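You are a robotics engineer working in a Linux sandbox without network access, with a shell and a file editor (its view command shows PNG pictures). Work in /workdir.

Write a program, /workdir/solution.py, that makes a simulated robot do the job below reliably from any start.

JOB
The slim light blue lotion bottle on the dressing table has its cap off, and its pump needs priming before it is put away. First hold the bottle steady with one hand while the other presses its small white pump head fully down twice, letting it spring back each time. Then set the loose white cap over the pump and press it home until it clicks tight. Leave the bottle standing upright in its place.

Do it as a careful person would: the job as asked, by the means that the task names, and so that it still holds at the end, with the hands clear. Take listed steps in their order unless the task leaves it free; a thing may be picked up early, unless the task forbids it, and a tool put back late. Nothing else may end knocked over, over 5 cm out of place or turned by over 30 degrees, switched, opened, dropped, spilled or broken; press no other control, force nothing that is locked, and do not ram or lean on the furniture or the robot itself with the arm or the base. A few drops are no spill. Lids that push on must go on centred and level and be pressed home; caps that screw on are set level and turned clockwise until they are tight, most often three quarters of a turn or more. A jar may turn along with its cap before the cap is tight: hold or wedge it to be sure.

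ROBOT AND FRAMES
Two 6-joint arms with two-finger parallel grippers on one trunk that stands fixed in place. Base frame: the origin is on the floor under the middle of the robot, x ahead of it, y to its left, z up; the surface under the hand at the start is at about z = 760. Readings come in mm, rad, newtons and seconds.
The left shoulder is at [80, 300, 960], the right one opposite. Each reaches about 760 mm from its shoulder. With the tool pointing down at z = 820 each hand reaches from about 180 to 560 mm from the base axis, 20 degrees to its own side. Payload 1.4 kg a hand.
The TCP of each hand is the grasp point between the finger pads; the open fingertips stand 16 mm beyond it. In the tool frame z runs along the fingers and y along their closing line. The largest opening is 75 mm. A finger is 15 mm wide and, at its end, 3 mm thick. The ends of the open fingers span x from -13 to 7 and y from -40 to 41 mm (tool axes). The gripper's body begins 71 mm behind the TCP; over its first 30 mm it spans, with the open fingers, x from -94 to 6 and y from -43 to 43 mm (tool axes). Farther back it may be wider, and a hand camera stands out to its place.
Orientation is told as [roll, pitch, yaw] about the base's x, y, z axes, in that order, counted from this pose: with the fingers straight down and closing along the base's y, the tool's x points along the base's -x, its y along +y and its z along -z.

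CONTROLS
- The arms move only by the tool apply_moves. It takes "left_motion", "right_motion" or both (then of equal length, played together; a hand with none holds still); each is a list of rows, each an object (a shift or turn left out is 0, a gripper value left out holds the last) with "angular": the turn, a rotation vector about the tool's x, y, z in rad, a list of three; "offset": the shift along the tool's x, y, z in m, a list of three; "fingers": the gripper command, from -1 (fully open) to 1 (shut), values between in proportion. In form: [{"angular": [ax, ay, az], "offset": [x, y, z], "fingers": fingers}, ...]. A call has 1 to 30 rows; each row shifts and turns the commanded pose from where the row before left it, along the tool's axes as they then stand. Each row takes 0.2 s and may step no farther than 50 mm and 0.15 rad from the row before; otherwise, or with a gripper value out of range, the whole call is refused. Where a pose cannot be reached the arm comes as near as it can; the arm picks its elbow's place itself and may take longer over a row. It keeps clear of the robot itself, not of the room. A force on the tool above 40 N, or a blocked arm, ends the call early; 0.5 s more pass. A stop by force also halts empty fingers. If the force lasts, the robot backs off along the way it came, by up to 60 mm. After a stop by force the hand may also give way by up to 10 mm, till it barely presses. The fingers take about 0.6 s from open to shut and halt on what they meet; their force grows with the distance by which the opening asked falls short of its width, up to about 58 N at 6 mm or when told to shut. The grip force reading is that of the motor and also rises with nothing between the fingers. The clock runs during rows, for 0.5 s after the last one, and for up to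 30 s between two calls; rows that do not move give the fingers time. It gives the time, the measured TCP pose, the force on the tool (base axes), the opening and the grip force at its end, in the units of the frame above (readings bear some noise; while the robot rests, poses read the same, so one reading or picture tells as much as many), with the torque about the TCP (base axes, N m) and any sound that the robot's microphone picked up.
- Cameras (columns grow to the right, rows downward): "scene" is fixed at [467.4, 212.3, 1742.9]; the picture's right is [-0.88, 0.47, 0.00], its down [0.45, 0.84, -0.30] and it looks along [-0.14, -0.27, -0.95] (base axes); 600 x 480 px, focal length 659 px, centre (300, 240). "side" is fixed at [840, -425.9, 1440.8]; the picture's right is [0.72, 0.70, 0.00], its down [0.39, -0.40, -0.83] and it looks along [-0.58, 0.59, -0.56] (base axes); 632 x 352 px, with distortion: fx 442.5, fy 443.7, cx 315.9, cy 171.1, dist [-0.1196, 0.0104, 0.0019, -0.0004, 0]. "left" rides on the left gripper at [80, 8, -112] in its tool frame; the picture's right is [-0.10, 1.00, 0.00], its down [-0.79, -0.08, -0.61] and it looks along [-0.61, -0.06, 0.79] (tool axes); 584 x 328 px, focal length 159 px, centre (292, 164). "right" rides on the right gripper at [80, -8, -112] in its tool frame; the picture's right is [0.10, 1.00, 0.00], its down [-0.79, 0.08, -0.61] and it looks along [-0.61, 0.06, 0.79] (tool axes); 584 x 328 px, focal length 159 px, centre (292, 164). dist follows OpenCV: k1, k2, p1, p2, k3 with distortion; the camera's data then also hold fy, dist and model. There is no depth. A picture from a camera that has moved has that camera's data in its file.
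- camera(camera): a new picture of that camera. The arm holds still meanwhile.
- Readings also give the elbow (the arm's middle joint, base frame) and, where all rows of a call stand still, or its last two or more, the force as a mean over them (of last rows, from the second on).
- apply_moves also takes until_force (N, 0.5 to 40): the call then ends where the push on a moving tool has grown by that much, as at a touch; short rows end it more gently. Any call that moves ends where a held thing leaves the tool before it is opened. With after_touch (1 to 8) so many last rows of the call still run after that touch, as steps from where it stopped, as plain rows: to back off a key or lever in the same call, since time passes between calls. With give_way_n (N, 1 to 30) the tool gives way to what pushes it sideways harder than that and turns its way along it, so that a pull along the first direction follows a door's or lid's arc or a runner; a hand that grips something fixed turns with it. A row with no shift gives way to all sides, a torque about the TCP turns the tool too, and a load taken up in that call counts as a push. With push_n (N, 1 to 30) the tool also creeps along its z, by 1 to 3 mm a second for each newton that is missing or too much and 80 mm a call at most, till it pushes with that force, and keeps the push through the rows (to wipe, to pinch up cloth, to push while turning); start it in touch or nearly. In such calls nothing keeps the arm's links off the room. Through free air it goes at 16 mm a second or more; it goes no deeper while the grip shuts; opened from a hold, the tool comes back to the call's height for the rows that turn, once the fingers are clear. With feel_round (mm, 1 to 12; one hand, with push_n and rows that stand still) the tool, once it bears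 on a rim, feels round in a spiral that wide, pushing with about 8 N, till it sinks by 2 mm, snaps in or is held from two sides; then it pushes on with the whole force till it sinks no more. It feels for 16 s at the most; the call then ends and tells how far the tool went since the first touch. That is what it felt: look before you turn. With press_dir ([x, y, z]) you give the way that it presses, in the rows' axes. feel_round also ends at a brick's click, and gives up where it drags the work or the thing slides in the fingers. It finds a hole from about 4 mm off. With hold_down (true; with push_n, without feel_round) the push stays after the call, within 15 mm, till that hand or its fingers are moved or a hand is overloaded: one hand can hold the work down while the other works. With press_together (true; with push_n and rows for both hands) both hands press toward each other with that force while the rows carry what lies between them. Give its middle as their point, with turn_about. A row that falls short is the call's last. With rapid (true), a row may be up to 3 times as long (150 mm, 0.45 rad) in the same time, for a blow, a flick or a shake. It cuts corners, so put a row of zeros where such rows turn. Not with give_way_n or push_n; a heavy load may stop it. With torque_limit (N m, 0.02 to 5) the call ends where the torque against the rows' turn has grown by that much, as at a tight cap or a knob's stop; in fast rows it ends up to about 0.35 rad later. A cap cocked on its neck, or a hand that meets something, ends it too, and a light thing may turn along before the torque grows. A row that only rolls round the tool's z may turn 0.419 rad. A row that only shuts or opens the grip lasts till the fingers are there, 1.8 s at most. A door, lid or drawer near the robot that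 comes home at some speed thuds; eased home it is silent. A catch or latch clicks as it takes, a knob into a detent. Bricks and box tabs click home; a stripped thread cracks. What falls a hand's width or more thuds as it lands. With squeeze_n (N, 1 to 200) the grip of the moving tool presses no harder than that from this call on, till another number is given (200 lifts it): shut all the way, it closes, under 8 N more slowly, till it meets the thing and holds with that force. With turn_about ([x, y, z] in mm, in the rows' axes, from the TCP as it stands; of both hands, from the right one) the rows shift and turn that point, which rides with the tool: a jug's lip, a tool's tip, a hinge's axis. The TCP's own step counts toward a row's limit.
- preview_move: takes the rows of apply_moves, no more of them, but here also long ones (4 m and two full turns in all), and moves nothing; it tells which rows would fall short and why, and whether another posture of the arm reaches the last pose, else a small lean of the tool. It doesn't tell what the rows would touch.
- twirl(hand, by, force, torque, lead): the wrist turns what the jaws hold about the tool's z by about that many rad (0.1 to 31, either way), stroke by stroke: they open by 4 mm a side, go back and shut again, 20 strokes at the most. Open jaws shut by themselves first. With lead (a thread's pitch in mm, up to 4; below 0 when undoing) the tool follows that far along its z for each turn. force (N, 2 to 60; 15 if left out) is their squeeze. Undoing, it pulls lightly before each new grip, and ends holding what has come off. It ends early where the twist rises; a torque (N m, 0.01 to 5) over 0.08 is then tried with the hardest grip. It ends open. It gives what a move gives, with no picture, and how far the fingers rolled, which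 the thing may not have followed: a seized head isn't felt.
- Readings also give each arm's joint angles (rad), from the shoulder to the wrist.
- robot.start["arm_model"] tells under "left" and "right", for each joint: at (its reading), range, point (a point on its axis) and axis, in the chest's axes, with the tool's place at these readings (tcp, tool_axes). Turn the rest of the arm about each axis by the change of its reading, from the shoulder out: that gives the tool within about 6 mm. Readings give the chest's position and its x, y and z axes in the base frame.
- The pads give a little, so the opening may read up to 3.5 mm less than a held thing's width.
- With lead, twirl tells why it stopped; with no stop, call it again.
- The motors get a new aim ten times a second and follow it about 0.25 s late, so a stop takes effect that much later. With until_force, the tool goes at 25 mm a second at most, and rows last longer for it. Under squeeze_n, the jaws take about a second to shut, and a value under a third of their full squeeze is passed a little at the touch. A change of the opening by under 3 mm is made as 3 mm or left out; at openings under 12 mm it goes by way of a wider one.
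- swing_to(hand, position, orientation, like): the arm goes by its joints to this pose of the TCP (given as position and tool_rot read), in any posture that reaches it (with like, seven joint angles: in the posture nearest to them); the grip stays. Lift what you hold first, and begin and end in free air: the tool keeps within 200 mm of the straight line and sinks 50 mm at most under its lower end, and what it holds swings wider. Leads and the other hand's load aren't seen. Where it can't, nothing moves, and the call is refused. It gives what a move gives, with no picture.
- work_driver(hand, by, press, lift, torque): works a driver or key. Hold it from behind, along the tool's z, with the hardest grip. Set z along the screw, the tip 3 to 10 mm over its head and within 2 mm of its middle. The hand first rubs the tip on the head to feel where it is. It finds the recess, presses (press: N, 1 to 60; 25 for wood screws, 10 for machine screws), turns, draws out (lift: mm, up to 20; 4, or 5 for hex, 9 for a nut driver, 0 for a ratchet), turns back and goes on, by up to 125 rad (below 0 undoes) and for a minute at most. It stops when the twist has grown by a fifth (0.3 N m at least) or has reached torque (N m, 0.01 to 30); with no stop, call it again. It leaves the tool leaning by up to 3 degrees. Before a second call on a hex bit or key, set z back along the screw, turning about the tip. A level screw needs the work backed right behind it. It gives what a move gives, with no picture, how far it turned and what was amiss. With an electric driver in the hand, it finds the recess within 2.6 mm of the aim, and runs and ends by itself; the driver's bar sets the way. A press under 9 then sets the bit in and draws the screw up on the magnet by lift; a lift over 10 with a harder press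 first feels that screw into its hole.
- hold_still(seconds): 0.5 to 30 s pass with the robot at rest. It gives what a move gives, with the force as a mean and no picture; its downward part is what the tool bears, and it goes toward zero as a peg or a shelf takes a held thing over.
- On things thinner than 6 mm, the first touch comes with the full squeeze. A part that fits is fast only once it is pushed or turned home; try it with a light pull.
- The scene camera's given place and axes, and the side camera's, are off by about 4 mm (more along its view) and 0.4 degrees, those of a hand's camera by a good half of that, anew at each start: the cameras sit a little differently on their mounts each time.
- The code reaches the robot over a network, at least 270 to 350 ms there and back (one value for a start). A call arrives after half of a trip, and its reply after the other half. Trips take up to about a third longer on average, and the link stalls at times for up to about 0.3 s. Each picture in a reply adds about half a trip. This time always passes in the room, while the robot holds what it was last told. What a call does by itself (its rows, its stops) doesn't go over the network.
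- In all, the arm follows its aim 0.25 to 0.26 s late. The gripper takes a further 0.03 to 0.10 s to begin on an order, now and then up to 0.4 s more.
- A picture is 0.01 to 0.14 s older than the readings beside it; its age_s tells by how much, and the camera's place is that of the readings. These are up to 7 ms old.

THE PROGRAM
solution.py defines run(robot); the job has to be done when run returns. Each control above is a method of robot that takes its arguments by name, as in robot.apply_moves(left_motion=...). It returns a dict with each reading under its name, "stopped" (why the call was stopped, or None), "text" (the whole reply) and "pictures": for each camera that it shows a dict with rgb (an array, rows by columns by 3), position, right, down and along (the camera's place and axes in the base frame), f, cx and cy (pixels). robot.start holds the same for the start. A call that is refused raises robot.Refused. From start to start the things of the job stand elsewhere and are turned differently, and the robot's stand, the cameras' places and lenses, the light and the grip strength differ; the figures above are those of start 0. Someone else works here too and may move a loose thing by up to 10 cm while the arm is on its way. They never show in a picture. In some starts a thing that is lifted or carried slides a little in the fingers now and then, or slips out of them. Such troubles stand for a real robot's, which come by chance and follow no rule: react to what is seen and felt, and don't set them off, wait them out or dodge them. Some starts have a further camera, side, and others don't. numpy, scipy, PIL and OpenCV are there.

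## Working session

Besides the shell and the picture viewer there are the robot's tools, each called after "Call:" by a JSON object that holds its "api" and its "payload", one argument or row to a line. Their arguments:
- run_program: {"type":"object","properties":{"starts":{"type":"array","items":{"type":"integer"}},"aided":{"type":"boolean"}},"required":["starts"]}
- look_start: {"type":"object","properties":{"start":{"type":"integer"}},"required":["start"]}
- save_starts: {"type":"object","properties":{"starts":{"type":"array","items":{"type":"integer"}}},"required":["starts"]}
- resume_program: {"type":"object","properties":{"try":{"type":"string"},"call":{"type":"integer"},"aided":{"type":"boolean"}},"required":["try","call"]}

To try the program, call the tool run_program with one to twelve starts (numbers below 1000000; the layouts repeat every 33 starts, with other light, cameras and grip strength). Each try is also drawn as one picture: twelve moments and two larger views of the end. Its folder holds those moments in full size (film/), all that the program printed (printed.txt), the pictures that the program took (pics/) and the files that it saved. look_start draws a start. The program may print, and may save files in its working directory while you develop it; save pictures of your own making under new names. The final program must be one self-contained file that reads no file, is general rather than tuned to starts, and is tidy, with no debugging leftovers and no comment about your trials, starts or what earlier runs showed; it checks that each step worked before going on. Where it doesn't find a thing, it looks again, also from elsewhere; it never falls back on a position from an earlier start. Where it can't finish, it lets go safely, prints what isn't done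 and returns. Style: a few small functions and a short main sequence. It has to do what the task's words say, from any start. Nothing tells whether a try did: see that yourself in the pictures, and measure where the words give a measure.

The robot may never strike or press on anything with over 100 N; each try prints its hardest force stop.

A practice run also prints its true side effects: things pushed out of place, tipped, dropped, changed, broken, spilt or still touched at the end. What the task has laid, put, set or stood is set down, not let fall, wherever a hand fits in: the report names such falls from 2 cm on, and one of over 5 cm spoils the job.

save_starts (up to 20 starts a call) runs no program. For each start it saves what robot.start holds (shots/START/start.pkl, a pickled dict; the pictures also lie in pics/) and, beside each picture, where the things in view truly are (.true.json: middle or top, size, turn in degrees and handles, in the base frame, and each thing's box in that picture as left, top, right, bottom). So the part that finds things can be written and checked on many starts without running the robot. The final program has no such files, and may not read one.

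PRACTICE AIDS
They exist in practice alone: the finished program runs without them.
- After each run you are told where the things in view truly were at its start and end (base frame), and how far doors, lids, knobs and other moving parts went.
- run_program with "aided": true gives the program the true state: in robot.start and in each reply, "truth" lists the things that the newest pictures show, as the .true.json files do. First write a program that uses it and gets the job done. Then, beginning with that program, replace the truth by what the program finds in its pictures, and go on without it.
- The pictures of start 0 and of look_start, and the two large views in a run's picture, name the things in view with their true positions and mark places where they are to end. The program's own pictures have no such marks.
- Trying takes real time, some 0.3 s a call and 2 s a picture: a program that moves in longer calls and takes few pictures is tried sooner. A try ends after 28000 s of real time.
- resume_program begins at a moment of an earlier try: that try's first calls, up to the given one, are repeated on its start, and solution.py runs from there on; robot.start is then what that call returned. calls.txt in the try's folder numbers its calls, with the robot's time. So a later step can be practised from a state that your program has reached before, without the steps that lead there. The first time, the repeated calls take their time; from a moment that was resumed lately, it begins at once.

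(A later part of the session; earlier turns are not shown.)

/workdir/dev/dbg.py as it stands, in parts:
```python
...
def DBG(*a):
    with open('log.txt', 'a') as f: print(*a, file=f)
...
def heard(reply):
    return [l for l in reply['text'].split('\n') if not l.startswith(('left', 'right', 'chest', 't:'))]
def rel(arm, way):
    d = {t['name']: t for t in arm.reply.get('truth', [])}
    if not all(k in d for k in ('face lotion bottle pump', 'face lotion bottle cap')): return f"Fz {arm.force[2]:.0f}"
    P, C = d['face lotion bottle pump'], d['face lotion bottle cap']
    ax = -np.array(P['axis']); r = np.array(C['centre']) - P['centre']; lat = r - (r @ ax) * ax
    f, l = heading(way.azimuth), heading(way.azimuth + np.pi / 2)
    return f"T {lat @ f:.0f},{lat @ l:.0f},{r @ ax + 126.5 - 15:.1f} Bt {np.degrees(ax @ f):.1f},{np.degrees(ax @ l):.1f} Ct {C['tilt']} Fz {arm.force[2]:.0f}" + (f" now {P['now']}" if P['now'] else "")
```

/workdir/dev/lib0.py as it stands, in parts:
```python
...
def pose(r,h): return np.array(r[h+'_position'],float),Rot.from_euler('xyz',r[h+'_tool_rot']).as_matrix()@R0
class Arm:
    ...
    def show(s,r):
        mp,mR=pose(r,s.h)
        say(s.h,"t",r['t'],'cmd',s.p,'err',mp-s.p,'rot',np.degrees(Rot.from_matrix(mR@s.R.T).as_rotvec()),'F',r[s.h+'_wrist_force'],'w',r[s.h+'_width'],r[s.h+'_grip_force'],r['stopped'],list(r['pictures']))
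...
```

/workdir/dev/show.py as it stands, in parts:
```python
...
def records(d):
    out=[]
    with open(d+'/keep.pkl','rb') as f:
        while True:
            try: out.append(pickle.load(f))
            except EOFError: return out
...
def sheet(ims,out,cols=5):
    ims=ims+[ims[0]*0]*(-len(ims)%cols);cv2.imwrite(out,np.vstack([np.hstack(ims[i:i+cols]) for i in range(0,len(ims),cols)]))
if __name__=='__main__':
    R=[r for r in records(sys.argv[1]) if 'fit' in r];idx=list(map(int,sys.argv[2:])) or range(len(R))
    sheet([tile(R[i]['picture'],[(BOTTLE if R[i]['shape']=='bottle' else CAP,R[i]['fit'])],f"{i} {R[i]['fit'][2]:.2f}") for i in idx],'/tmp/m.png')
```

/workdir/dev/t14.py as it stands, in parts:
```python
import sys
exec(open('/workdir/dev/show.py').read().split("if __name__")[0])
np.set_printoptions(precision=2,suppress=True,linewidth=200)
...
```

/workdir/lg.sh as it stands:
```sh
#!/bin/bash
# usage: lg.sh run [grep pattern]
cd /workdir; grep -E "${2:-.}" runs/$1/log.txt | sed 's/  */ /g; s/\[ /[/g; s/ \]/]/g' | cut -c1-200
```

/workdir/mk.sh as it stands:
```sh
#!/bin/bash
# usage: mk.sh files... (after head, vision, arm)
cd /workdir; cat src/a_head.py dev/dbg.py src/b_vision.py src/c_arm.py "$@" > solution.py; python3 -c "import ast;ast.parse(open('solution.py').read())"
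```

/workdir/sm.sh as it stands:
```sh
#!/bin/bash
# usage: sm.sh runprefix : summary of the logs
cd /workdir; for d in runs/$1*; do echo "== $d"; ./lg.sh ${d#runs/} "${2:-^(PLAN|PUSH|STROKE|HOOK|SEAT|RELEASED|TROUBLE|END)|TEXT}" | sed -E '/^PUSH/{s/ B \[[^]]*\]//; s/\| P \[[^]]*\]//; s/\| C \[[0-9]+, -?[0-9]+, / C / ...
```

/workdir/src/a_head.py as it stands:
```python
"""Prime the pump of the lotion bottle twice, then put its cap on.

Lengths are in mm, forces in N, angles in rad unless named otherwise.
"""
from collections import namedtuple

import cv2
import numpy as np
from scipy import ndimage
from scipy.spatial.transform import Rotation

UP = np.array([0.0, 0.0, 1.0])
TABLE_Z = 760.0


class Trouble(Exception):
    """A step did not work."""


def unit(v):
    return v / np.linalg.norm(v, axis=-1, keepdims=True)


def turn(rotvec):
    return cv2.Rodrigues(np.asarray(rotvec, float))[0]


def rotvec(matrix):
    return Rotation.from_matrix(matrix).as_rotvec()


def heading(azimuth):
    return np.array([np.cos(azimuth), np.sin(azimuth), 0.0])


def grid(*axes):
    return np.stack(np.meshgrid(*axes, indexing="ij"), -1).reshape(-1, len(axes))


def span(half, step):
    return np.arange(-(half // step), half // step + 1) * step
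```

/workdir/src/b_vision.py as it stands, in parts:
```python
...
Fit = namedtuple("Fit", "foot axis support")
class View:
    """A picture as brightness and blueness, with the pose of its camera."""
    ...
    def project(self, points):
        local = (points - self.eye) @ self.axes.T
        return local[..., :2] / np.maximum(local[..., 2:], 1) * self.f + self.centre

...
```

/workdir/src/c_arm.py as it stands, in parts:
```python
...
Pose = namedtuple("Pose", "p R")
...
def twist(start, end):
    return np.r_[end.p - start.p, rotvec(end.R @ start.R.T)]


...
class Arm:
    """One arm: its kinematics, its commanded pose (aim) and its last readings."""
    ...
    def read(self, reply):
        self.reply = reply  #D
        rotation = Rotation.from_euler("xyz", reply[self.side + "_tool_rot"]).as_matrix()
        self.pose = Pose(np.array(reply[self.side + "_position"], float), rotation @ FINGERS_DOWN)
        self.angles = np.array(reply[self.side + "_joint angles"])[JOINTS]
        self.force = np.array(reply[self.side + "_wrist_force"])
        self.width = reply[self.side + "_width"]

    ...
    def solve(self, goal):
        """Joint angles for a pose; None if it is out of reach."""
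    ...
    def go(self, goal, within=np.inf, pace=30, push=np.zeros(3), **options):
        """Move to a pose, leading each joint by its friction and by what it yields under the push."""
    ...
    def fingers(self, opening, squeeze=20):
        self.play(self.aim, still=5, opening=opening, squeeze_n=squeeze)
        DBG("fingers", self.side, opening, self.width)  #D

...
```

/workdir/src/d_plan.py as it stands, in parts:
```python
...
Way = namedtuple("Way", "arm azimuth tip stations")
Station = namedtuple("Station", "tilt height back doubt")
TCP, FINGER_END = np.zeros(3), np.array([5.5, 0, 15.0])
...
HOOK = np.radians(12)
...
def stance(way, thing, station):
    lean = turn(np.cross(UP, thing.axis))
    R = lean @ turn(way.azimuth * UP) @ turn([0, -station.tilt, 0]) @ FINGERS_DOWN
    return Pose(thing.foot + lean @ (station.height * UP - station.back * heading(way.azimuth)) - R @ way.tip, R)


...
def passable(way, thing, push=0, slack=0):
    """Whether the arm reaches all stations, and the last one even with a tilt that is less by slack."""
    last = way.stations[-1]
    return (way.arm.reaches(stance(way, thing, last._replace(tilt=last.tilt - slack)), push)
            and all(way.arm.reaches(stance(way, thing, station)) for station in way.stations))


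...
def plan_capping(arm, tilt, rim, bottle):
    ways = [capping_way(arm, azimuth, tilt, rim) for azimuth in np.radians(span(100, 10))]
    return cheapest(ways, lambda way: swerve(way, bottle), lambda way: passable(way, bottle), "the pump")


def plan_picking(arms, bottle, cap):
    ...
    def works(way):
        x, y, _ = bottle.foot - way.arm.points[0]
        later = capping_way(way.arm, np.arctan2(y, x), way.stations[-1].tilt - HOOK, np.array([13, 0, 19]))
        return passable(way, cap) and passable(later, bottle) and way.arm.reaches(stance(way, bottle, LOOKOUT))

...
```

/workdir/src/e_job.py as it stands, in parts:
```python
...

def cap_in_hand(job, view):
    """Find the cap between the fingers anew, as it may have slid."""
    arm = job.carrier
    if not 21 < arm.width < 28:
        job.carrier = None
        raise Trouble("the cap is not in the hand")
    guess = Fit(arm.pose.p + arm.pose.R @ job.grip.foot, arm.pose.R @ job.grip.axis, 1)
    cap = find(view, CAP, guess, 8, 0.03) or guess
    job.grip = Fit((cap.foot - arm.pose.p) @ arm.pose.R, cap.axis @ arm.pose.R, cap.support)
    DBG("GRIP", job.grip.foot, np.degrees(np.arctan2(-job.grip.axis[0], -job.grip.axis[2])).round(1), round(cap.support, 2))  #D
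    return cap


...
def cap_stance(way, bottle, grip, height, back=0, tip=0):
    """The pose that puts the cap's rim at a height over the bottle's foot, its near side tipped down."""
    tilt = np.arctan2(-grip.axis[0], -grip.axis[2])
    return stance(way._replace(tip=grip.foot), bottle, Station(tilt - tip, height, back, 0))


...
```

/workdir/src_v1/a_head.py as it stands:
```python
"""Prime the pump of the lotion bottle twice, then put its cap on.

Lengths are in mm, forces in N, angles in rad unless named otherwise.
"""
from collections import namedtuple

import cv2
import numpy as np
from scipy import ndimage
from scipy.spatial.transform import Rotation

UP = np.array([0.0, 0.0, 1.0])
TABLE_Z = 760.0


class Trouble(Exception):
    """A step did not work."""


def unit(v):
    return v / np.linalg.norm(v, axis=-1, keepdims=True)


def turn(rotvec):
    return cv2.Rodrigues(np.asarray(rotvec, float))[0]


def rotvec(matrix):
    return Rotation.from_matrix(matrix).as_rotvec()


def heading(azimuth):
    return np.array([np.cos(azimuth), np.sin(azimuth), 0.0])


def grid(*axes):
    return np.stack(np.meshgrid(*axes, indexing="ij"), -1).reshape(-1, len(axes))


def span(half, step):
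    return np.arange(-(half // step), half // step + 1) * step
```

Call:
{"api": "run_program", "payload": {
  "starts": [7],
  "aided": true
}}

```text
start 7: the program ran to its end; ended at 497 s after 326 calls; force stops 0; side effects: pile face lotion/cap is still touched; picture: runs/017_start7/film.png
truly, at the start (base frame, mm): face lotion bottle middle [550.0, 9.0, 818.0], turned -19.0 degrees; face lotion bottle pump middle [550.0, 9.0, 886.0], slid to -0.0 (shut 0.0, open 4.0); honey cream jar lid middle [625.0, 365.0, 797.0], turned -75.0 degrees; honey cream jar middle [625.0, 365.0, 780.0], turned -75.0 degrees; face lotion bottle cap middle [440.0, 50.0, 775.0], turned -90.0 degrees; aloe cream jar lid middle [660.0, 280.0, 803.0], turned -15.0 degrees; expired clay mask jar lid middle [640.0, 190.0, 798.0], turned -90.0 degrees; aloe cream jar middle [660.0, 280.0, 782.0], turned -15.0 degrees; expired clay mask jar middle [640.0, 190.0, 781.0], turned -90.0 degrees; shea butter jar lid middle [678.0, 339.0, 795.0], turned -16.0 degrees; shea butter jar middle [678.0, 339.0, 779.0], turned -16.0 degrees; sleep cream jar lid middle [660.0, 445.0, 797.0], turned -132.0 degrees; give-away box middle [700.0, -320.0, 805.0], turned -92.0 degrees; lip balm stick cap middle [640.0, 110.0, 816.0], turned -90.0 degrees; sleep cream jar middle [660.0, 445.0, 781.0], turned -132.0 degrees; lip balm stick middle [640.0, 110.0, 792.0], turned -90.0 degrees
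truly, at the end (base frame, mm): face lotion bottle middle [539.0, -7.0, 818.0], turned -20.0 degrees; face lotion bottle pump middle [539.0, -7.0, 886.0], slid to -0.0 (shut 0.0, open 4.0); face lotion bottle cap middle [540.0, -4.0, 899.0], turned -102.0 degrees; lip balm stick cap middle [660.0, 60.0, 816.0], turned -70.0 degrees; lip balm stick cap middle [640.0, 110.0, 816.0], turned -90.0 degrees; lip balm stick middle [660.0, 60.0, 792.0], turned -70.0 degrees; lip balm stick middle [640.0, 110.0, 792.0], turned -90.0 degrees; cooling gel jar lid middle [717.0, 57.0, 798.0], turned -22.0 degrees; square bin middle [690.0, -80.0, 787.0], turned -87.0 degrees; cooling gel jar middle [717.0, 57.0, 780.0], turned -22.0 degrees; expired clay mask jar lid middle [640.0, 190.0, 798.0], turned -90.0 degrees; lip salve pot lid middle [705.0, 130.0, 777.0], turned -60.0 degrees; travel bottle cap middle [770.0, 70.0, 835.0], turned -90.0 degrees; lip salve pot middle [705.0, 130.0, 769.0], turned -60.0 degrees; expired clay mask jar middle [640.0, 190.0, 781.0], turned -90.0 degrees; travel bottle middle [770.0, 70.0, 797.0], turned -90.0 degrees
truly, parts that move: face lotion bottle pump slides from 0 (shut) to 4 (open) mm: -0 at the start, -0 to 4 on the way, -0 at the end
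Trouble: the cap does not go over the collar
Trouble: the cap does not go over the collar
Trouble: the right hand cannot reach its place
```

```bash
cd /workdir && ./sm.sh 017
```

```text
== runs/017_start7
PLAN hold right [65. -55. 40.]
PUSH 14 [-2.8 1.2 15.] tilt 0  now 3.7  C 775] tilt 0
PUSH 27 [-2.4 1.6 24.9] tilt 0  now 4.0  C 775] tilt 0
PUSH 32 [-0.6 1.3 27.8] tilt 0  now 4.0  C 775] tilt 0
STROKE 129.75 -0.55 -0.0 27.8
PUSH 14 [0.6 0.4 15.3] tilt 0  now 3.7  C 775] tilt 0
PUSH 27 [0.6 0.2 24.8] tilt 0  now 4.0  C 775] tilt 0
PUSH 32 [1. -0.6 27.8] tilt 0  now 4.0  C 775] tilt 0
STROKE 130.0 -0.41 -0.0 27.8
PLAN pick right [40. 46.]
PLAN cap [30. 47.8]
HOOK a T -2,2,121.5 Bt 0.0,0.0 Ct 12 Fz 0
HOOK T -1,2,117.5 Bt 1.6,0.4 Ct 10 Fz -1
HOOK T -2,2,117.4 Bt 2.8,0.3 Ct 10 Fz 1
HOOK T -2,2,115.4 Bt 2.3,-0.6 Ct 0 Fz 2
HOOK T -2,3,115.4 Bt 1.8,-0.4 Ct 2 Fz 4
SEAT 117.1 [0.3 2.9 0.2] T -2,3,115.4 Bt 1.8,-0.4 Ct 2 Fz 4
HOOK a T -4,-1,125.5 Bt 0.0,0.0 Ct 11 Fz 1
HOOK T -3,-2,118.5 Bt 0.0,0.0 Ct 11 Fz 2
HOOK T -2,-1,117.4 Bt 1.6,0.4 Ct 11 Fz -0
HOOK T 2,-0,110.5 Bt 0.0,0.0 Ct 9 Fz -0
HOOK T 2,-0,110.5 Bt 0.0,0.0 Ct 8 Fz 1
SEAT 110.4 [5.5 3.3 0.6] T 2,-0,110.5 Bt 0.0,0.0 Ct 8 Fz 1
HOOK a T 2,4,120.5 Bt 0.0,0.0 Ct 14 Fz 1
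HOOK T 4,5,117.6 Bt 1.3,-0.1 Ct 13 Fz 2
HOOK T 4,3,117.8 Bt 3.3,0.1 Ct 13 Fz 1
HOOK T 2,4,115.6 Bt 3.6,-0.7 Ct 4 Fz 2
HOOK T 2,4,115.6 Bt 3.6,-0.7 Ct 4 Fz 4
SEAT 117.6 [0.8 1.7 0.2] T 2,4,115.6 Bt 3.6,-0.7 Ct 4 Fz 4
HOOK a T -3,1,120.5 Bt 0.0,0.0 Ct 12 Fz -2
HOOK T 0,0,118.5 Bt 0.0,0.0 Ct 11 Fz 2
HOOK T -0,-0,117.5 Bt 3.3,0.1 Ct 11 Fz 0
HOOK T -4,2,115.2 Bt 3.8,-1.5 Ct 2 Fz 4
HOOK T -2,0,116.5 Bt 0.0,0.0 Ct 2 Fz 1
SEAT 117.0 [2.8 2.3 0.3] T -2,0,116.5 Bt 0.0,0.0 Ct 2 Fz 1
TROUBLE the cap does not go over the collar
PLAN cap [30. 56.8]
HOOK a T -5,2,125.5 Bt 0.0,0.0 Ct 9 Fz 2
HOOK T -5,2,117.5 Bt 0.0,0.0 Ct 9 Fz -0
HOOK T -5,3,117.3 Bt 2.6,-0.2 Ct 8 Fz 0
HOOK T -6,1,115.5 Bt 0.0,0.0 Ct 5 Fz 1
HOOK T -6,1,115.5 Bt 0.0,0.0 Ct 5 Fz 3
SEAT 116.9 [-1.7 1.3 -0.] T -6,1,115.5 Bt 0.0,0.0 Ct 5 Fz 3
HOOK a T -4,0,118.5 Bt 0.0,0.0 Ct 9 Fz 0
HOOK T -4,1,116.5 Bt 0.0,0.0 Ct 8 Fz 4
HOOK T -4,1,117.4 Bt 2.1,0.1 Ct 8 Fz 1
HOOK T -5,1,115.5 Bt 0.0,0.0 Ct 4 Fz 2
HOOK T -6,1,115.5 Bt 0.0,0.0 Ct 5 Fz 2
SEAT 115.3 [2.3 2.8 0.5] T -6,1,115.5 Bt 0.0,0.0 Ct 5 Fz 2
HOOK a T -4,0,120.5 Bt 0.0,0.0 Ct 10 Fz -0
HOOK T -3,1,117.5 Bt 0.0,0.0 Ct 9 Fz 2
HOOK T -4,-0,117.4 Bt 2.1,0.1 Ct 9 Fz 1
HOOK T -4,0,115.5 Bt 0.0,0.0 Ct 3 Fz 1
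HOOK T -4,0,115.5 Bt 0.0,0.0 Ct 4 Fz 4
SEAT 119.1 [1.1 1.7 0.2] T -4,0,115.5 Bt 0.0,0.0 Ct 4 Fz 4
HOOK a T -3,1,119.5 Bt 0.0,0.0 Ct 9 Fz -0
HOOK T -5,2,117.5 Bt 0.0,0.0 Ct 9 Fz 2
HOOK T -4,1,117.3 Bt 2.8,0.3 Ct 8 Fz 0
HOOK T -5,1,116.5 Bt 0.0,0.0 Ct 4 Fz 2
HOOK T -6,1,114.5 Bt 0.0,0.0 Ct 5 Fz 3
SEAT 116.8 [-0.6 1.4 0.1] T -6,1,114.5 Bt 0.0,0.0 Ct 5 Fz 3
TROUBLE the cap does not go over the collar
PLAN cap [30. 52.9]
HOOK a T -4,-1,121.5 Bt 0.0,0.0 Ct 11 Fz -1
HOOK T -4,-1,118.5 Bt 0.0,0.0 Ct 10 Fz 1
HOOK T -1,-0,118.5 Bt 0.0,0.0 Ct 10 Fz 1
HOOK T -5,-1,115.5 Bt 0.0,0.0 Ct 4 Fz 3
HOOK T -5,-1,115.5 Bt 0.0,0.0 Ct 5 Fz 5
SEAT 117.4 [-0.6 -1. -0.1] T -5,-1,115.5 Bt 0.0,0.0 Ct 5 Fz 5
HOOK a T -0,1,118.5 Bt 0.0,0.0 Ct 13 Fz 2
HOOK T -2,1,117.4 Bt 4.9,0.5 Ct 10 Fz 4
HOOK T -1,0,117.4 Bt 4.9,0.5 Ct 12 Fz 2
HOOK T -4,2,114.0 Bt 6.6,-1.2 Ct 3 Fz 3
HOOK T -4,1,114.1 Bt 6.2,0.4 Ct 7 Fz 3
SEAT 114.1 [2.7 1.4 -0.] T -4,1,114.1 Bt 6.2,0.4 Ct 7 Fz 3
TROUBLE the right hand cannot reach its place
END 2 False B [539, -7, 818] tilt 0 | P [539, -7, 886] now -0.0 | C [540, -4, 899] tilt 2
```

```bash
cd /workdir && cat > dev/t15.py <<'EOF'
import sys
exec(open('/workdir/dev/show.py').read().split("if __name__")[0])
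R=[r for r in records(sys.argv[1]) if r.get('shape')=='bottle']
idx=list(map(int,sys.argv[2:]))
print(len(R),[(i,r['doubt']) for i,r in enumerate(R)])
ims=[]
for i in idx:
    r=R[i];v=View(r['picture']);foot,axis,sup=r['fit']
    c=v.project(foot+118*axis);z=4;size=260
    M=np.array([[-z,0,size/2+z*c[0]],[0,-z,size/2+z*c[1]]],float)
    im=cv2.warpAffine(np.ascontiguousarray(r['picture']['rgb'][...,::-1]),M,(size,size),flags=cv2.INTER_CUBIC)
    im=np.clip(255*(im/np.percentile(im,99.5))**0.7,0,255).astype(np.uint8)
    cv2.putText(im,f"{i} {sup:.2f}",(3,13),0,0.45,(0,255,255),1);ims.append(im)
sheet(ims,'/tmp/m.png',5)
EOF
python3 dev/t15.py runs/017_start7 9 10 13 14 16 17 18 19 20 21 22 23 24 25 26; ./lg.sh 017_start7 '^GRIP' | head -14 | tr '\n' ';'
```

```text
66 [(0, 40), (1, 20), (2, 40), (3, 20), (4, 6), (5, 6), (6, 6), (7, 10), (8, 5), (9, 5), (10, 5), (11, 5), (12, 5), (13, 5), (14, 5), (15, 5), (16, 40), (17, 40), (18, 15), (19, 6), (20, 6), (21, 6), (22, 8), (23, 6), (24, 6), (25, 6), (26, 8), (27, 6), (28, 6), (29, 6), (30, 8), (31, 6), (32, 6), (33, 6), (34, 8), (35, 40), (36, 15), (37, 6), (38, 6), (39, 6), (40, 8), (41, 6), (42, 6), (43, 6), (44, 8), (45, 6), (46, 6), (47, 6), (48, 8), (49, 6), (50, 6), (51, 6), (52, 8), (53, 40), (54, 15), (55, 6), (56, 6), (57, 6), (58, 8), (59, 6), (60, 6), (61, 6), (62, 8), (63, 6), (64, 6), (65, 6)]
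GRIP [24. 0. 11.4] 47.8 0.88;GRIP [24.1 -0.9 11.7] 47.9 0.82;GRIP [23.8 -0.3 10.9] 48.0 0.84;GRIP [24. -0.3 12.] 47.2 0.68;GRIP [24.2 0.8 10.4] 49.0 0.55;GRIP [23.6 -0. 10.3] 49.0 0.79;GRIP [24.2 1.2 11.1] 48.8 0.8;GRIP [24.2 0.5 11.3] 50.1 0.61;GRIP [24.8 -0.7 8.6] 52.4 0.66;GRIP [31.9 -2.7 -0.7] 53.3 0.61;GRIP [28.2 -2. 5.4] 53.3 0.58;GRIP [27.8 -2.4 6.2] 53.6 0.59;GRIP [29. -5.1 2.2] 53.4 0.45;GRIP [27.4 -1.6 3.1] 54.0 0.54;
```

View /tmp/m.png

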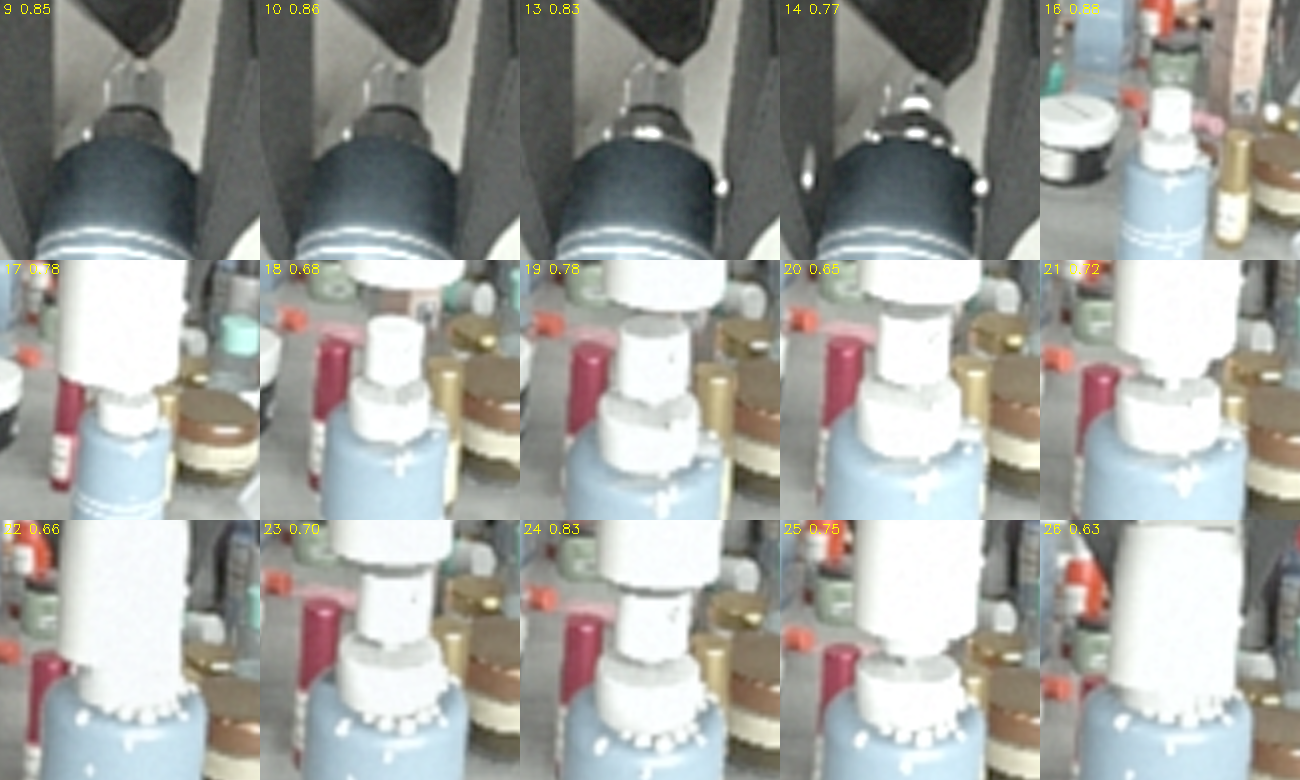

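```bash
cd /workdir && python3 - <<'EOF'
p='/workdir/src/d_plan.py';s=open(p).read()
s=s.replace('''way.stations[-1].tilt - HOOK, np.array([13, 0, 19]))
        return passable(way, cap) and passable(later, bottle) and''','''way.stations[-1].tilt, np.array([13, 0, 19]))
        return passable(way, cap) and passable(later, bottle, slack=0.16) and''')
s=s.replace('''lambda way: passable(way, bottle), "the pump")''','''lambda way: passable(way, bottle), "the pump")''')
open(p,'w').write(s)
p='/workdir/src/e_job.py';s=open(p).read()
s=s.replace("Station(tilt - tip, height, back, 0)","Station(tilt + tip, height, back, 0)")
s=s.replace('''            cap_in_hand(job, view)
        arm.go''','''            rim = cap_in_hand(job, view).foot - bottle.foot
            DBG("ALIGN V", np.array([heading(way.azimuth), heading(way.azimuth + np.pi / 2)]) @ (rim - (rim @ bottle.axis) * bottle.axis), round(rim @ bottle.axis, 1), rel(arm, way))  #D
        arm.go''')
open(p,'w').write(s)
EOF
./mk.sh src/d_plan.py src/e_job.py; sed -i 's/PLAN|PUSH|STROKE|HOOK/PLAN|STROKE|ALIGN|HOOK/' sm.sh
```

```text
(no output)
```

Call:
{"api": "run_program", "payload": {
  "starts": [7,0],
  "aided": true
}}

```text
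start 7: the program ran to its end; ended at 225 s after 152 calls; force stops 0; side effects: pile face lotion is still touched; pile face lotion pump is still touched; picture: runs/018_start7/film.png
truly, at the start (base frame, mm): face lotion bottle middle [550.0, 9.0, 818.0], turned -19.0 degrees; face lotion bottle pump middle [550.0, 9.0, 886.0], slid to -0.0 (shut 0.0, open 4.0); honey cream jar lid middle [625.0, 365.0, 797.0], turned -75.0 degrees; honey cream jar middle [625.0, 365.0, 780.0], turned -75.0 degrees; face lotion bottle cap middle [440.0, 50.0, 775.0], turned -90.0 degrees; aloe cream jar lid middle [660.0, 280.0, 803.0], turned -15.0 degrees; expired clay mask jar lid middle [640.0, 190.0, 798.0], turned -90.0 degrees; aloe cream jar middle [660.0, 280.0, 782.0], turned -15.0 degrees; expired clay mask jar middle [640.0, 190.0, 781.0], turned -90.0 degrees; shea butter jar lid middle [678.0, 339.0, 795.0], turned -16.0 degrees; shea butter jar middle [678.0, 339.0, 779.0], turned -16.0 degrees; sleep cream jar lid middle [660.0, 445.0, 797.0], turned -132.0 degrees; give-away box middle [700.0, -320.0, 805.0], turned -92.0 degrees; lip balm stick cap middle [640.0, 110.0, 816.0], turned -90.0 degrees; sleep cream jar middle [660.0, 445.0, 781.0], turned -132.0 degrees; lip balm stick middle [640.0, 110.0, 792.0], turned -90.0 degrees
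truly, at the end (base frame, mm): face lotion bottle middle [550.0, 9.0, 818.0], turned -18.0 degrees; face lotion bottle pump middle [550.0, 9.0, 886.0], slid to -0.0 (shut 0.0, open 4.0); lip balm stick cap middle [660.0, 60.0, 816.0], turned -70.0 degrees; face lotion bottle cap middle [440.0, 50.0, 775.0], turned -90.0 degrees; lip balm stick middle [660.0, 60.0, 792.0], turned -70.0 degrees; lip balm stick cap middle [640.0, 110.0, 816.0], turned -90.0 degrees; lip balm stick middle [640.0, 110.0, 792.0], turned -90.0 degrees; square bin middle [690.0, -80.0, 787.0], turned -87.0 degrees; cooling gel jar lid middle [717.0, 57.0, 798.0], turned -22.0 degrees; cooling gel jar middle [717.0, 57.0, 780.0], turned -22.0 degrees; expired clay mask jar lid middle [640.0, 190.0, 798.0], turned -90.0 degrees; lip salve pot lid middle [705.0, 130.0, 777.0], turned -60.0 degrees; lip salve pot middle [705.0, 130.0, 769.0], turned -60.0 degrees; expired clay mask jar middle [640.0, 190.0, 781.0], turned -90.0 degrees; travel bottle cap middle [770.0, 70.0, 835.0], turned -90.0 degrees; travel bottle middle [770.0, 70.0, 797.0], turned -90.0 degrees
truly, parts that move: face lotion bottle pump slides from 0 (shut) to 4 (open) mm: -0 at the start, -0 to 4 on the way, -0 at the end
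Trouble: the left hand was stopped in row 6 (left hand): the arm was blocked; the commanded pose is now the measured one
Trouble: the left hand was stopped in row 7 (left hand): the arm was blocked; the commanded pose is now the measured one
Trouble: the left hand was stopped in row 6 (left hand): the arm was blocked; the commanded pose is now the measured one

start 0: the program ran to its end; ended at 235 s after 160 calls; force stops 0; side effects: pile face lotion is still touched; picture: runs/018_start0/film.png
truly, at the start (base frame, mm): face lotion bottle middle [477.0, 45.0, 818.0], turned -167.0 degrees; face lotion bottle pump middle [477.0, 45.0, 886.0], slid to -0.0 (shut 0.0, open 4.0); face lotion bottle cap middle [490.0, 100.0, 775.0], turned -90.0 degrees; expired clay mask jar lid middle [690.0, 240.0, 798.0], turned -90.0 degrees; honey cream jar lid middle [675.0, 415.0, 797.0], turned -75.0 degrees; expired clay mask jar middle [690.0, 240.0, 781.0], turned -90.0 degrees; honey cream jar middle [675.0, 415.0, 780.0], turned -75.0 degrees; aloe cream jar lid middle [710.0, 330.0, 803.0], turned -15.0 degrees; aloe cream jar middle [710.0, 330.0, 782.0], turned -15.0 degrees; lip balm stick cap middle [690.0, 160.0, 816.0], turned -90.0 degrees; lip balm stick middle [690.0, 160.0, 792.0], turned -90.0 degrees; shea butter jar lid middle [728.0, 389.0, 795.0], turned -16.0 degrees; shea butter jar middle [728.0, 389.0, 779.0], turned -16.0 degrees; give-away box middle [750.0, -270.0, 805.0], turned -92.0 degrees; enzyme mask jar lid middle [752.0, 294.0, 783.0], turned 5.0 degrees; lip balm stick cap middle [710.0, 110.0, 816.0], turned -70.0 degrees
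truly, at the end (base frame, mm): face lotion bottle middle [455.0, 64.0, 818.0], turned -165.0 degrees; face lotion bottle pump middle [455.0, 64.0, 886.0], slid to -0.0 (shut 0.0, open 4.0); face lotion bottle cap middle [490.0, 100.0, 775.0], turned -90.0 degrees; lip balm stick cap middle [690.0, 160.0, 816.0], turned -90.0 degrees; lip balm stick cap middle [710.0, 110.0, 816.0], turned -70.0 degrees; lip balm stick middle [690.0, 160.0, 792.0], turned -90.0 degrees; lip balm stick middle [710.0, 110.0, 792.0], turned -70.0 degrees; expired clay mask jar lid middle [690.0, 240.0, 798.0], turned -90.0 degrees; expired clay mask jar middle [690.0, 240.0, 781.0], turned -90.0 degrees; square bin middle [740.0, -30.0, 787.0], turned -87.0 degrees; cooling gel jar lid middle [767.0, 107.0, 798.0], turned -22.0 degrees; cooling gel jar middle [767.0, 107.0, 780.0], turned -22.0 degrees; lip salve pot lid middle [755.0, 180.0, 777.0], turned -60.0 degrees; lip salve pot middle [755.0, 180.0, 769.0], turned -60.0 degrees; travel bottle cap middle [820.0, 120.0, 835.0], turned -90.0 degrees; aloe cream jar lid middle [710.0, 330.0, 803.0], turned -15.0 degrees
truly, parts that move: face lotion bottle pump slides from 0 (shut) to 4 (open) mm: -0 at the start, -0 to 4 on the way, -0 at the end
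Trouble: the pump head did not go down
Trouble: the pump head did not go down
Trouble: the pump head did not go down
```

```bash
cd /workdir && ./sm.sh 018 '^(PLAN|PUSH|STROKE|ALIGN|HOOK|SEAT|RELEASED|TROUBLE|END)|TEXT' | head -90
```

```text
== runs/018_start0
PLAN hold right [65. -55. 28.]
PUSH 14 [-2.5 0.2 11.8] tilt 1  now 3.1  C 775] tilt 0
PUSH 27 [-1.5 -1.8 20.9] tilt 1  now 4.0  C 775] tilt 0
PUSH 36 [-0.9 -0.2 27.8] tilt 1  now 4.0  C 775] tilt 0
STROKE 129.75 -0.34 -0.02 27.8
PUSH 14 [-2.8 -0.3 13.1] tilt 0  now 3.1  C 775] tilt 0
PUSH 27 [-0.4 -1.5 22.2] tilt 0  now 4.0  C 775] tilt 0
PUSH 35 [0.6 -2.1 26.8] tilt 0  now 4.0  C 775] tilt 0
PUSH 38 [-2. 0. 28.9] tilt 0  now 4.0  C 775] tilt 0
STROKE 132.0 -0.25 -0.06 28.9
TROUBLE the pump head did not go down
PLAN hold right [65. -55. 28.]
PUSH 14 [-2.2 0.5 14.3] tilt 0  now 3.3  C 775] tilt 0
PUSH 27 [0.6 -0.9 23.6] tilt 0  now 4.0  C 775] tilt 0
PUSH 33 [1.7 -2.8 27.5] tilt 0  now 4.0  C 775] tilt 0
STROKE 132.25 -0.21 0.01 27.5
TROUBLE the pump head did not go down
PLAN hold right [65. -55. 28.]
PUSH 14 [-0.9 -0.2 10.6] tilt 0  now 1.4  C 775] tilt 0
PUSH 27 [-1.5 -1.4 20.5] tilt 0  now 1.6  C 775] tilt 0
PUSH 36 [2.5 -5. 28.4] tilt 0  now 2.3  C 775] tilt 0
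STROKE 132.5 -0.13 0.21 28.4
TROUBLE the pump head did not go down
END 1 False B [455, 64, 818] tilt 0 | P [455, 64, 886] now -0.0 | C [490, 100, 775] tilt 0
== runs/018_start7
PLAN hold right [65. -55. 40.]
PUSH 14 [-0.3 -0.6 14.1] tilt 0  now 3.6  C 775] tilt 0
PUSH 27 [-2.3 1.6 23.7] tilt 0  now 4.0  C 775] tilt 0
 TEXT ['stops so far: 1', 'stopped in row 6 (left hand): the arm was blocked; the commanded pose is now the measured one']
TROUBLE the left hand was stopped in row 6 (left hand): the arm was blocked; the commanded pose is now the measured one
 TEXT ['stops so far: 1']
 TEXT ['stops so far: 1']
 TEXT ['stops so far: 1']
 TEXT ['stops so far: 1']
 TEXT ['stops so far: 1']
 TEXT ['stops so far: 1']
 TEXT ['stops so far: 1']
 TEXT ['stops so far: 1']
PLAN hold right [60. -60. 40.]
 TEXT ['stops so far: 1']
 TEXT ['stops so far: 1']
 TEXT ['stops so far: 1']
 TEXT ['stops so far: 1']
 TEXT ['stops so far: 1']
 TEXT ['stops so far: 1']
 TEXT ['stops so far: 1']
 TEXT ['stops so far: 1']
 TEXT ['stops so far: 1']
 TEXT ['stops so far: 1']
 TEXT ['stops so far: 1']
 TEXT ['stops so far: 1']
 TEXT ['stops so far: 1']
 TEXT ['stops so far: 1']
 TEXT ['stops so far: 1']
 TEXT ['stops so far: 1']
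 TEXT ['stops so far: 1']
 TEXT ['stops so far: 1']
 TEXT ['stops so far: 1']
 TEXT ['stops so far: 1']
 TEXT ['stops so far: 1']
 TEXT ['stops so far: 1']
 TEXT ['stops so far: 1']
 TEXT ['stops so far: 1']
 TEXT ['stops so far: 1']
 TEXT ['stops so far: 1']
 TEXT ['stops so far: 1']
 TEXT ['stops so far: 1']
 TEXT ['stops so far: 1']
 TEXT ['stops so far: 1']
 TEXT ['stops so far: 1']
 TEXT ['stops so far: 1']
 TEXT ['stops so far: 1']
 TEXT ['stops so far: 1']
 TEXT ['stops so far: 1']
 TEXT ['stops so far: 1']
 TEXT ['stops so far: 1']
 TEXT ['stops so far: 1']
 TEXT ['stops so far: 1']
 TEXT ['stops so far: 1']
 TEXT ['stops so far: 1']
PUSH 14 [0.1 -0.3 14.2] tilt 0  now 3.5  C 775] tilt 0
 TEXT ['stops so far: 1']
PUSH 27 [-0.8 0. 23.4] tilt 0  now 4.0  C 775] tilt 0
 TEXT ['stops so far: 2', 'stopped in row 7 (left hand): the arm was blocked; the commanded pose is now the measured one']
TROUBLE the left hand was stopped in row 7 (left hand): the arm was blocked; the commanded pose is now the measured one
 TEXT ['stops so far: 2']
 TEXT ['stops so far: 2']
 TEXT ['stops so far: 2']
 TEXT ['stops so far: 2']
```

```bash
cd /workdir && sed -i "s/not l.startswith(('left', 'right', 'chest', 't:'))/not l.startswith(('left', 'right', 'chest', 't:', 'stops so far'))/" dev/dbg.py && python3 dev/t15.py runs/018_start0 9 10 11 12 13 14 15 24 25 26 27 37 38 39 40 | cut -c1-600; ./lg.sh 018_start0 '^(SHIFT|find)' | sed -n 1,12p | cut -c1-110; grep -B3 -A1 -m1 'blocked' runs/018_start7/log.txt | cut -c1-110; grep -n . runs/018_start7/calls.txt | sed -n 44,52p | cut -c1-200
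```

```text
44 [(0, 40), (1, 20), (2, 40), (3, 20), (4, 6), (5, 6), (6, 6), (7, 10), (8, 5), (9, 5), (10, 5), (11, 5), (12, 5), (13, 5), (14, 5), (15, 5), (16, 5), (17, 5), (18, 40), (19, 20), (20, 40), (21, 20), (22, 6), (23, 6), (24, 6), (25, 10), (26, 5), (27, 5), (28, 5), (29, 5), (30, 5), (31, 40), (32, 20), (33, 40), (34, 20), (35, 6), (36, 6), (37, 6), (38, 10), (39, 5), (40, 5), (41, 5), (42, 5), (43, 5)]
find bottle 0.75 0.9 moved [1.9 15.8 11.5] -> [481.9 59.8 771.5] [-1.8 -1.3]
find bottle 0.86 0.78 moved [-7.8 -9.3 3.6] -> [474.1 50.5 775.] [-1.7 -1.4]
find bottle 0.72 0.8 moved [9.2 8.3 -17.3] -> [489.2 52.3 742.7] [0. -6.6]
find bottle 0.69 0.75 moved [-3.7 0.4 10.] -> [485.5 52.7 752.7] [-1.1 -5.5]
find bottle 0.7 0.77 moved [-1.6 0.4 7.1] -> [483.9 53.1 759.8] [-1.1 -3.7]
find bottle 0.72 0.76 moved [1.1 2.3 0.2] -> [485. 55.4 760.1] [-1.3 -3.6]
find bottle 0.72 0.7 moved [0.1 1.1 0.9] -> [485.1 56.5 761.] [-1.7 -3.6]
find bottle 0.85 0.78 moved [-2.4 2.3 0.1] -> [471.7 52.7 775.1] [-1.7 -1.3]
find bottle 0.85 0.59 moved [0. 2.4 -3.7] -> [471.7 55.2 771.4] [-1.5 -1.4]
find bottle 0.86 0.74 moved [-0.9 -1.6 3.] -> [470.8 53.5 774.4] [-1.6 -1.7]
find bottle 0.89 0.72 moved [2.2 -2.1 0.3] -> [473.1 51.4 774.7] [-2.2 -2.]
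find bottle 0.84 0.78 moved [-1.6 0.2 0.2] -> [471.5 51.6 774.9] [-2.5 -1.3]
PUSH 14 [-0.3 -0.6 14.1] B [550, 9, 818] tilt 0 | P [550, 9, 883] now 3.6 | C [440, 50, 775] tilt 0
go left [550.6  14.4 897.3] err [ 4.9 -4.3 12.1] F [-2.3  1.6 23.7] w 0.2 t 61.0 | B [550, 9, 818] tilt 0 | P 
PUSH 27 [-2.3  1.6 23.7] B [550, 9, 818] tilt 0 | P [550, 9, 882] now 4.0 | C [440, 50, 775] tilt 0
   TEXT ['stops so far: 1', 'stopped in row 6 (left hand): the arm was blocked; the commanded pose is now the 
TROUBLE the left hand was stopped in row 6 (left hand): the arm was blocked; the commanded pose is now the mea
44:44 71.6 s apply_moves
45:45 72.8 s apply_moves
46:46 74.1 s apply_moves
47:47 76.8 s apply_moves
48:48 80.0 s apply_moves
49:49 80.3 s camera
50:50 85.0 s apply_moves
51:51 87.1 s apply_moves
52:52 90.3 s apply_moves
```

View /tmp/m.png

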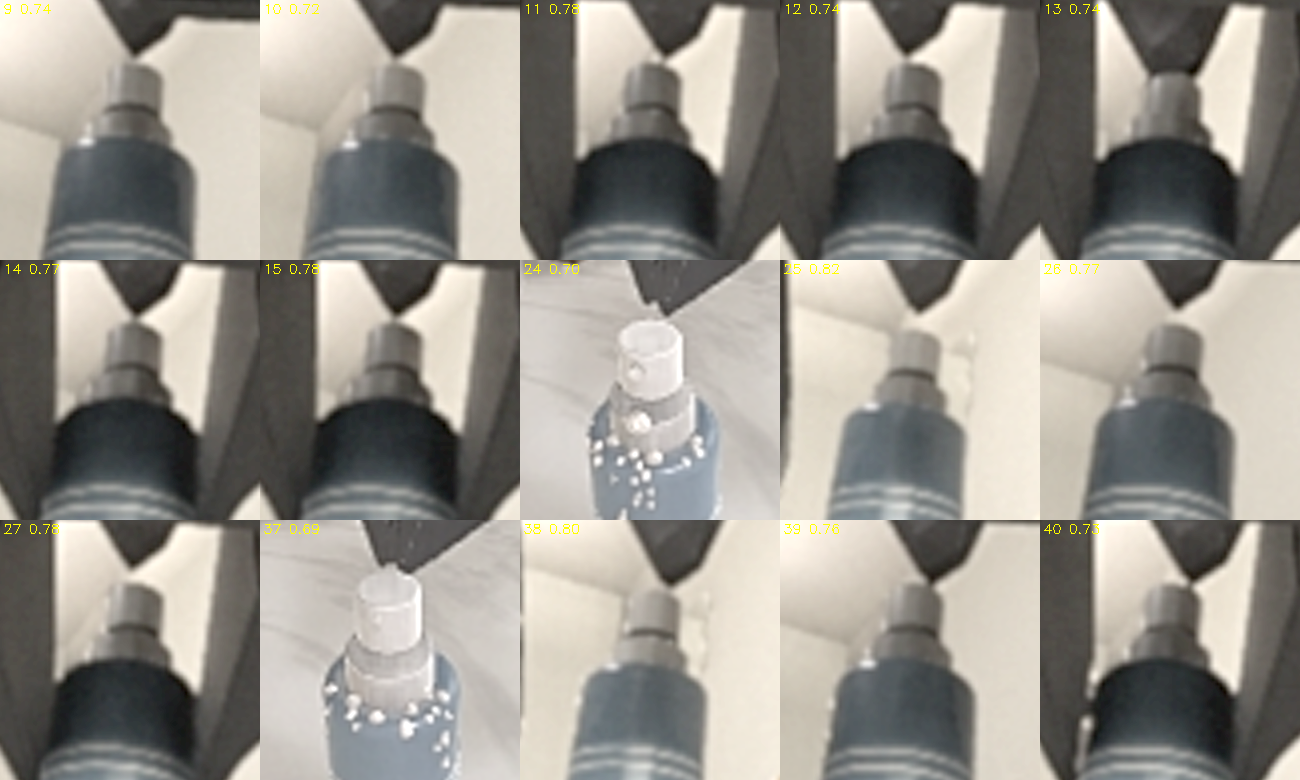

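```bash
cd /workdir && ./lg.sh 018_start0 '^(go|PUSH|fingers|TROUBLE|SHIFT)' | awk '{ if (match($0,/B \[[^]]*\] tilt [0-9]+/)) {b=substr($0,RSTART,RLENGTH); if (b!=p) print substr($0,1,75), b; p=b} else if ($1=="TROUBLE"||$1=="SHIFT") print }' | tail -22
cat > dev/x_block.py <<'EOF'
def run(robot):
    arm = Arm(robot, "right")
    for th, r in ((28, 400), (40, 480), (48, 520), (15, 380)):
        way = Way(arm, np.radians(35), FINGER_END, [Station(np.radians(th), 0, 0, 0)])
        spot = Fit(np.array([80, -300, 760.]) + r * heading(way.azimuth), UP, 1)
        arm.fingers(0)
        arm.go(stance(way, spot, way.stations[0]._replace(height=60)))
        arm.go(stance(way, spot, way.stations[0]._replace(height=20)), within=2)
        for h in range(15, -20, -4):
            goal = stance(way, spot, way.stations[0]._replace(height=h)); arm.go(goal, pace=5)
            if arm.pose.p[2] - goal.p[2] > 4 and arm.force[2] > 3: break
        goal = Pose(np.r_[goal.p[:2], arm.pose.p[2]], goal.R)
        try:
            for push in (10, 20, 24, 27, 29, 31, 33, 35, 37, 39, 41, 43, 45):
                arm.go(goal, pace=10, push=-push * UP, still=2)
                e = twist(arm.pose, arm.aim); q = arm.solve(arm.aim)
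                DBG("B", th, push, "Fz", arm.force[2], "lag", round(np.linalg.norm(e[:3]), 1), round(np.linalg.norm(e[3:]), 3), None if q is None else (q - arm.angles) * 100)
        except Trouble as t:
            DBG("B stop", t)
        arm.go(stance(way, spot, way.stations[0]._replace(height=60)), pace=15)
EOF
./mk.sh src/d_plan.py dev/x_block.py
```

```text
go left [477.4 50.7 907.5] err [-0.7 -0.2 -2.3] F [0.9 -0.3 3.2] w 0.0 t 71 B [472, 47, 818] tilt 0
go left [477.1 50.1 917.5] err [2.6 -1.1 2.] F [2.2 -0.8 -1.9] w 0.0 t 84.1 B [471, 48, 818] tilt 0
TROUBLE the pump head did not go down
go left [465.1 66.9 916.4] err [-0.9 1.4 -2.6] F [8.5 -4.8 0.8] w 0.0 t 87. B [472, 48, 818] tilt 0
go left [370. 350. 970.] err [-1.9 1.6 0.3] F [0.7 -1.6 -1.3] w 0.0 t 91.2  B [472, 47, 818] tilt 0
go left [479.7 39.6 904.6] err [-1.6 0.1 -3.8] F [3.9 -2.6 2.1] w 0.0 t 122 B [471, 49, 818] tilt 0
go left [475.5 44.4 910.5] err [-0.4 -0.1 2.8] F [7.9 -4.2 1.3] w 0.0 t 126 B [467, 52, 818] tilt 0
go left [475.5 44.4 910.5] err [0.7 -0.3 2.5] F [-1.6 0.9 -1.8] w 0.0 t 127 B [467, 53, 818] tilt 0
SHIFT [1.3 0.2 0.2]
go left [472.7 53.9 914.3] err [1.6 -0.2 -2.1] F [-4.5 2.4 -0.8] w 0.0 t 14 B [467, 53, 818] tilt 1
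go left [472.8 54.6 904.3] err [-1.2 1. -4.] F [1.3 -2.2 2.7] w 0.0 t 144.5 B [467, 53, 818] tilt 0
TROUBLE the pump head did not go down
go left [370. 350. 970.] err [-0.7 -0.6 3.3] F [-2.6 -0.1 -3.4] w 0.0 t 163 B [467, 54, 818] tilt 0
go left [474.9 46.4 904.3] err [-2.4 -0.2 -3.2] F [-7.7 5.4 -2.3] w 0.0 t 1 B [465, 55, 818] tilt 0
go left [474.9 46.4 904.3] err [-0.6 -0.1 1.5] F [-2.6 0.9 -0.8] w 0.0 t 19 B [465, 56, 818] tilt 0
go left [468.3 54.5 914.2] err [-2.5 0.4 -0.5] F [7.5 -5.3 1.1] w 0.0 t 198 B [463, 57, 818] tilt 0
SHIFT [0.1 -0. 0.1]
go left [469.3 52.9 907.5] err [0.2 -0.3 -1.2] F [-4.7 3.3 -0.6] w 0.0 t 21 B [462, 58, 818] tilt 0
go left [469.6 53.9 897.5] err [-0.8 -0.4 6.7] F [-0.9 -0.2 10.6] w 0.0 t 2 B [458, 61, 818] tilt 0
go left [469.3 52.9 907.5] err [0.5 -0.6 2.8] F [-0.2 0.3 -1.8] w 0.0 t 231 B [454, 64, 818] tilt 0
go left [469.3 52.9 907.5] err [0.4 -1.9 2.1] F [1. -0.3 0.6] w 0.0 t 232.4 B [455, 64, 818] tilt 0
TROUBLE the pump head did not go down
```

Call:
{"api": "run_program", "payload": {
  "starts": [5],
  "aided": true
}}

```text
start 5: the program ran to its end; ended at 135 s after 85 calls; force stops 0; side effects: none; picture: runs/019_start5/film.png
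truly, at the start (base frame, mm): face lotion bottle middle [591.0, 119.0, 818.0], turned 135.0 degrees; face lotion bottle pump middle [591.0, 119.0, 886.0], slid to -0.0 (shut 0.0, open 4.0); face lotion bottle cap middle [540.0, 100.0, 775.0], turned -90.0 degrees; honey cream jar lid middle [725.0, 415.0, 797.0], turned -75.0 degrees; expired clay mask jar lid middle [740.0, 240.0, 798.0], turned -90.0 degrees; honey cream jar middle [725.0, 415.0, 780.0], turned -75.0 degrees; expired clay mask jar middle [740.0, 240.0, 781.0], turned -90.0 degrees; aloe cream jar lid middle [760.0, 330.0, 803.0], turned -15.0 degrees; lip balm stick cap middle [740.0, 160.0, 816.0], turned -90.0 degrees; aloe cream jar middle [760.0, 330.0, 782.0], turned -15.0 degrees; lip balm stick middle [740.0, 160.0, 792.0], turned -90.0 degrees; shea butter jar lid middle [778.0, 389.0, 795.0], turned -16.0 degrees; shea butter jar middle [778.0, 389.0, 779.0], turned -16.0 degrees; give-away box middle [800.0, -270.0, 805.0], turned -92.0 degrees; lip balm stick cap middle [760.0, 110.0, 816.0], turned -70.0 degrees; enzyme mask jar lid middle [802.0, 294.0, 783.0], turned 5.0 degrees
truly, at the end (base frame, mm): face lotion bottle middle [591.0, 119.0, 818.0], turned 135.0 degrees; face lotion bottle pump middle [591.0, 119.0, 886.0], slid to -0.0 (shut 0.0, open 4.0); face lotion bottle cap middle [540.0, 100.0, 775.0], turned -90.0 degrees; honey cream jar lid middle [725.0, 415.0, 797.0], turned -75.0 degrees; expired clay mask jar lid middle [740.0, 240.0, 798.0], turned -90.0 degrees; honey cream jar middle [725.0, 415.0, 780.0], turned -75.0 degrees; expired clay mask jar middle [740.0, 240.0, 781.0], turned -90.0 degrees; aloe cream jar lid middle [760.0, 330.0, 803.0], turned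 -15.0 degrees; lip balm stick cap middle [740.0, 160.0, 816.0], turned -90.0 degrees; aloe cream jar middle [760.0, 330.0, 782.0], turned -15.0 degrees; lip balm stick middle [740.0, 160.0, 792.0], turned -90.0 degrees; shea butter jar lid middle [778.0, 389.0, 795.0], turned -16.0 degrees; shea butter jar middle [778.0, 389.0, 779.0], turned -16.0 degrees; square bin middle [790.0, -30.0, 787.0], turned -87.0 degrees; lip balm stick cap middle [760.0, 110.0, 816.0], turned -70.0 degrees; enzyme mask jar lid middle [802.0, 294.0, 783.0], turned 5.0 degrees
truly, parts that move: face lotion bottle pump slides from 0 (shut) to 4 (open) mm: -0 at the start, -0 to -0 on the way, -0 at the end
```

```bash
cd /workdir && ./lg.sh 019_start5 '^B ' | grep -B2 'B stop' | cut -c1-130; ./lg.sh 019_start5 '^B ' | tail -1
```

```text
B 40 31 Fz 22.7 lag 193.4 0.619 [-0. 14.7 11.4 36. 1.4 0.]
B 40 33 Fz 25.2 lag 203.1 0.654 [-0.2 15.7 11.7 38. 1.5 -0.1]
B stop the right hand was stopped in row 4 (right hand): the arm was blocked (hand on something outside); the commanded pose is no
--
B 48 20 Fz 28.4 lag 146.3 0.41 [-0.2 15. 7. 19.2 1.7 -0.4]
B 48 24 Fz 31.8 lag 176.1 0.509 [-0.4 17.1 8.4 25.2 2. -0.4]
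B stop the right hand was stopped in row 5 (right hand): the arm was blocked (hand on something outside); the commanded pose is no
B 15 45 Fz 23.3 lag 53.7 0.14 [-1.3 9.6 3.8 0.5 -0.3 0.1]
```

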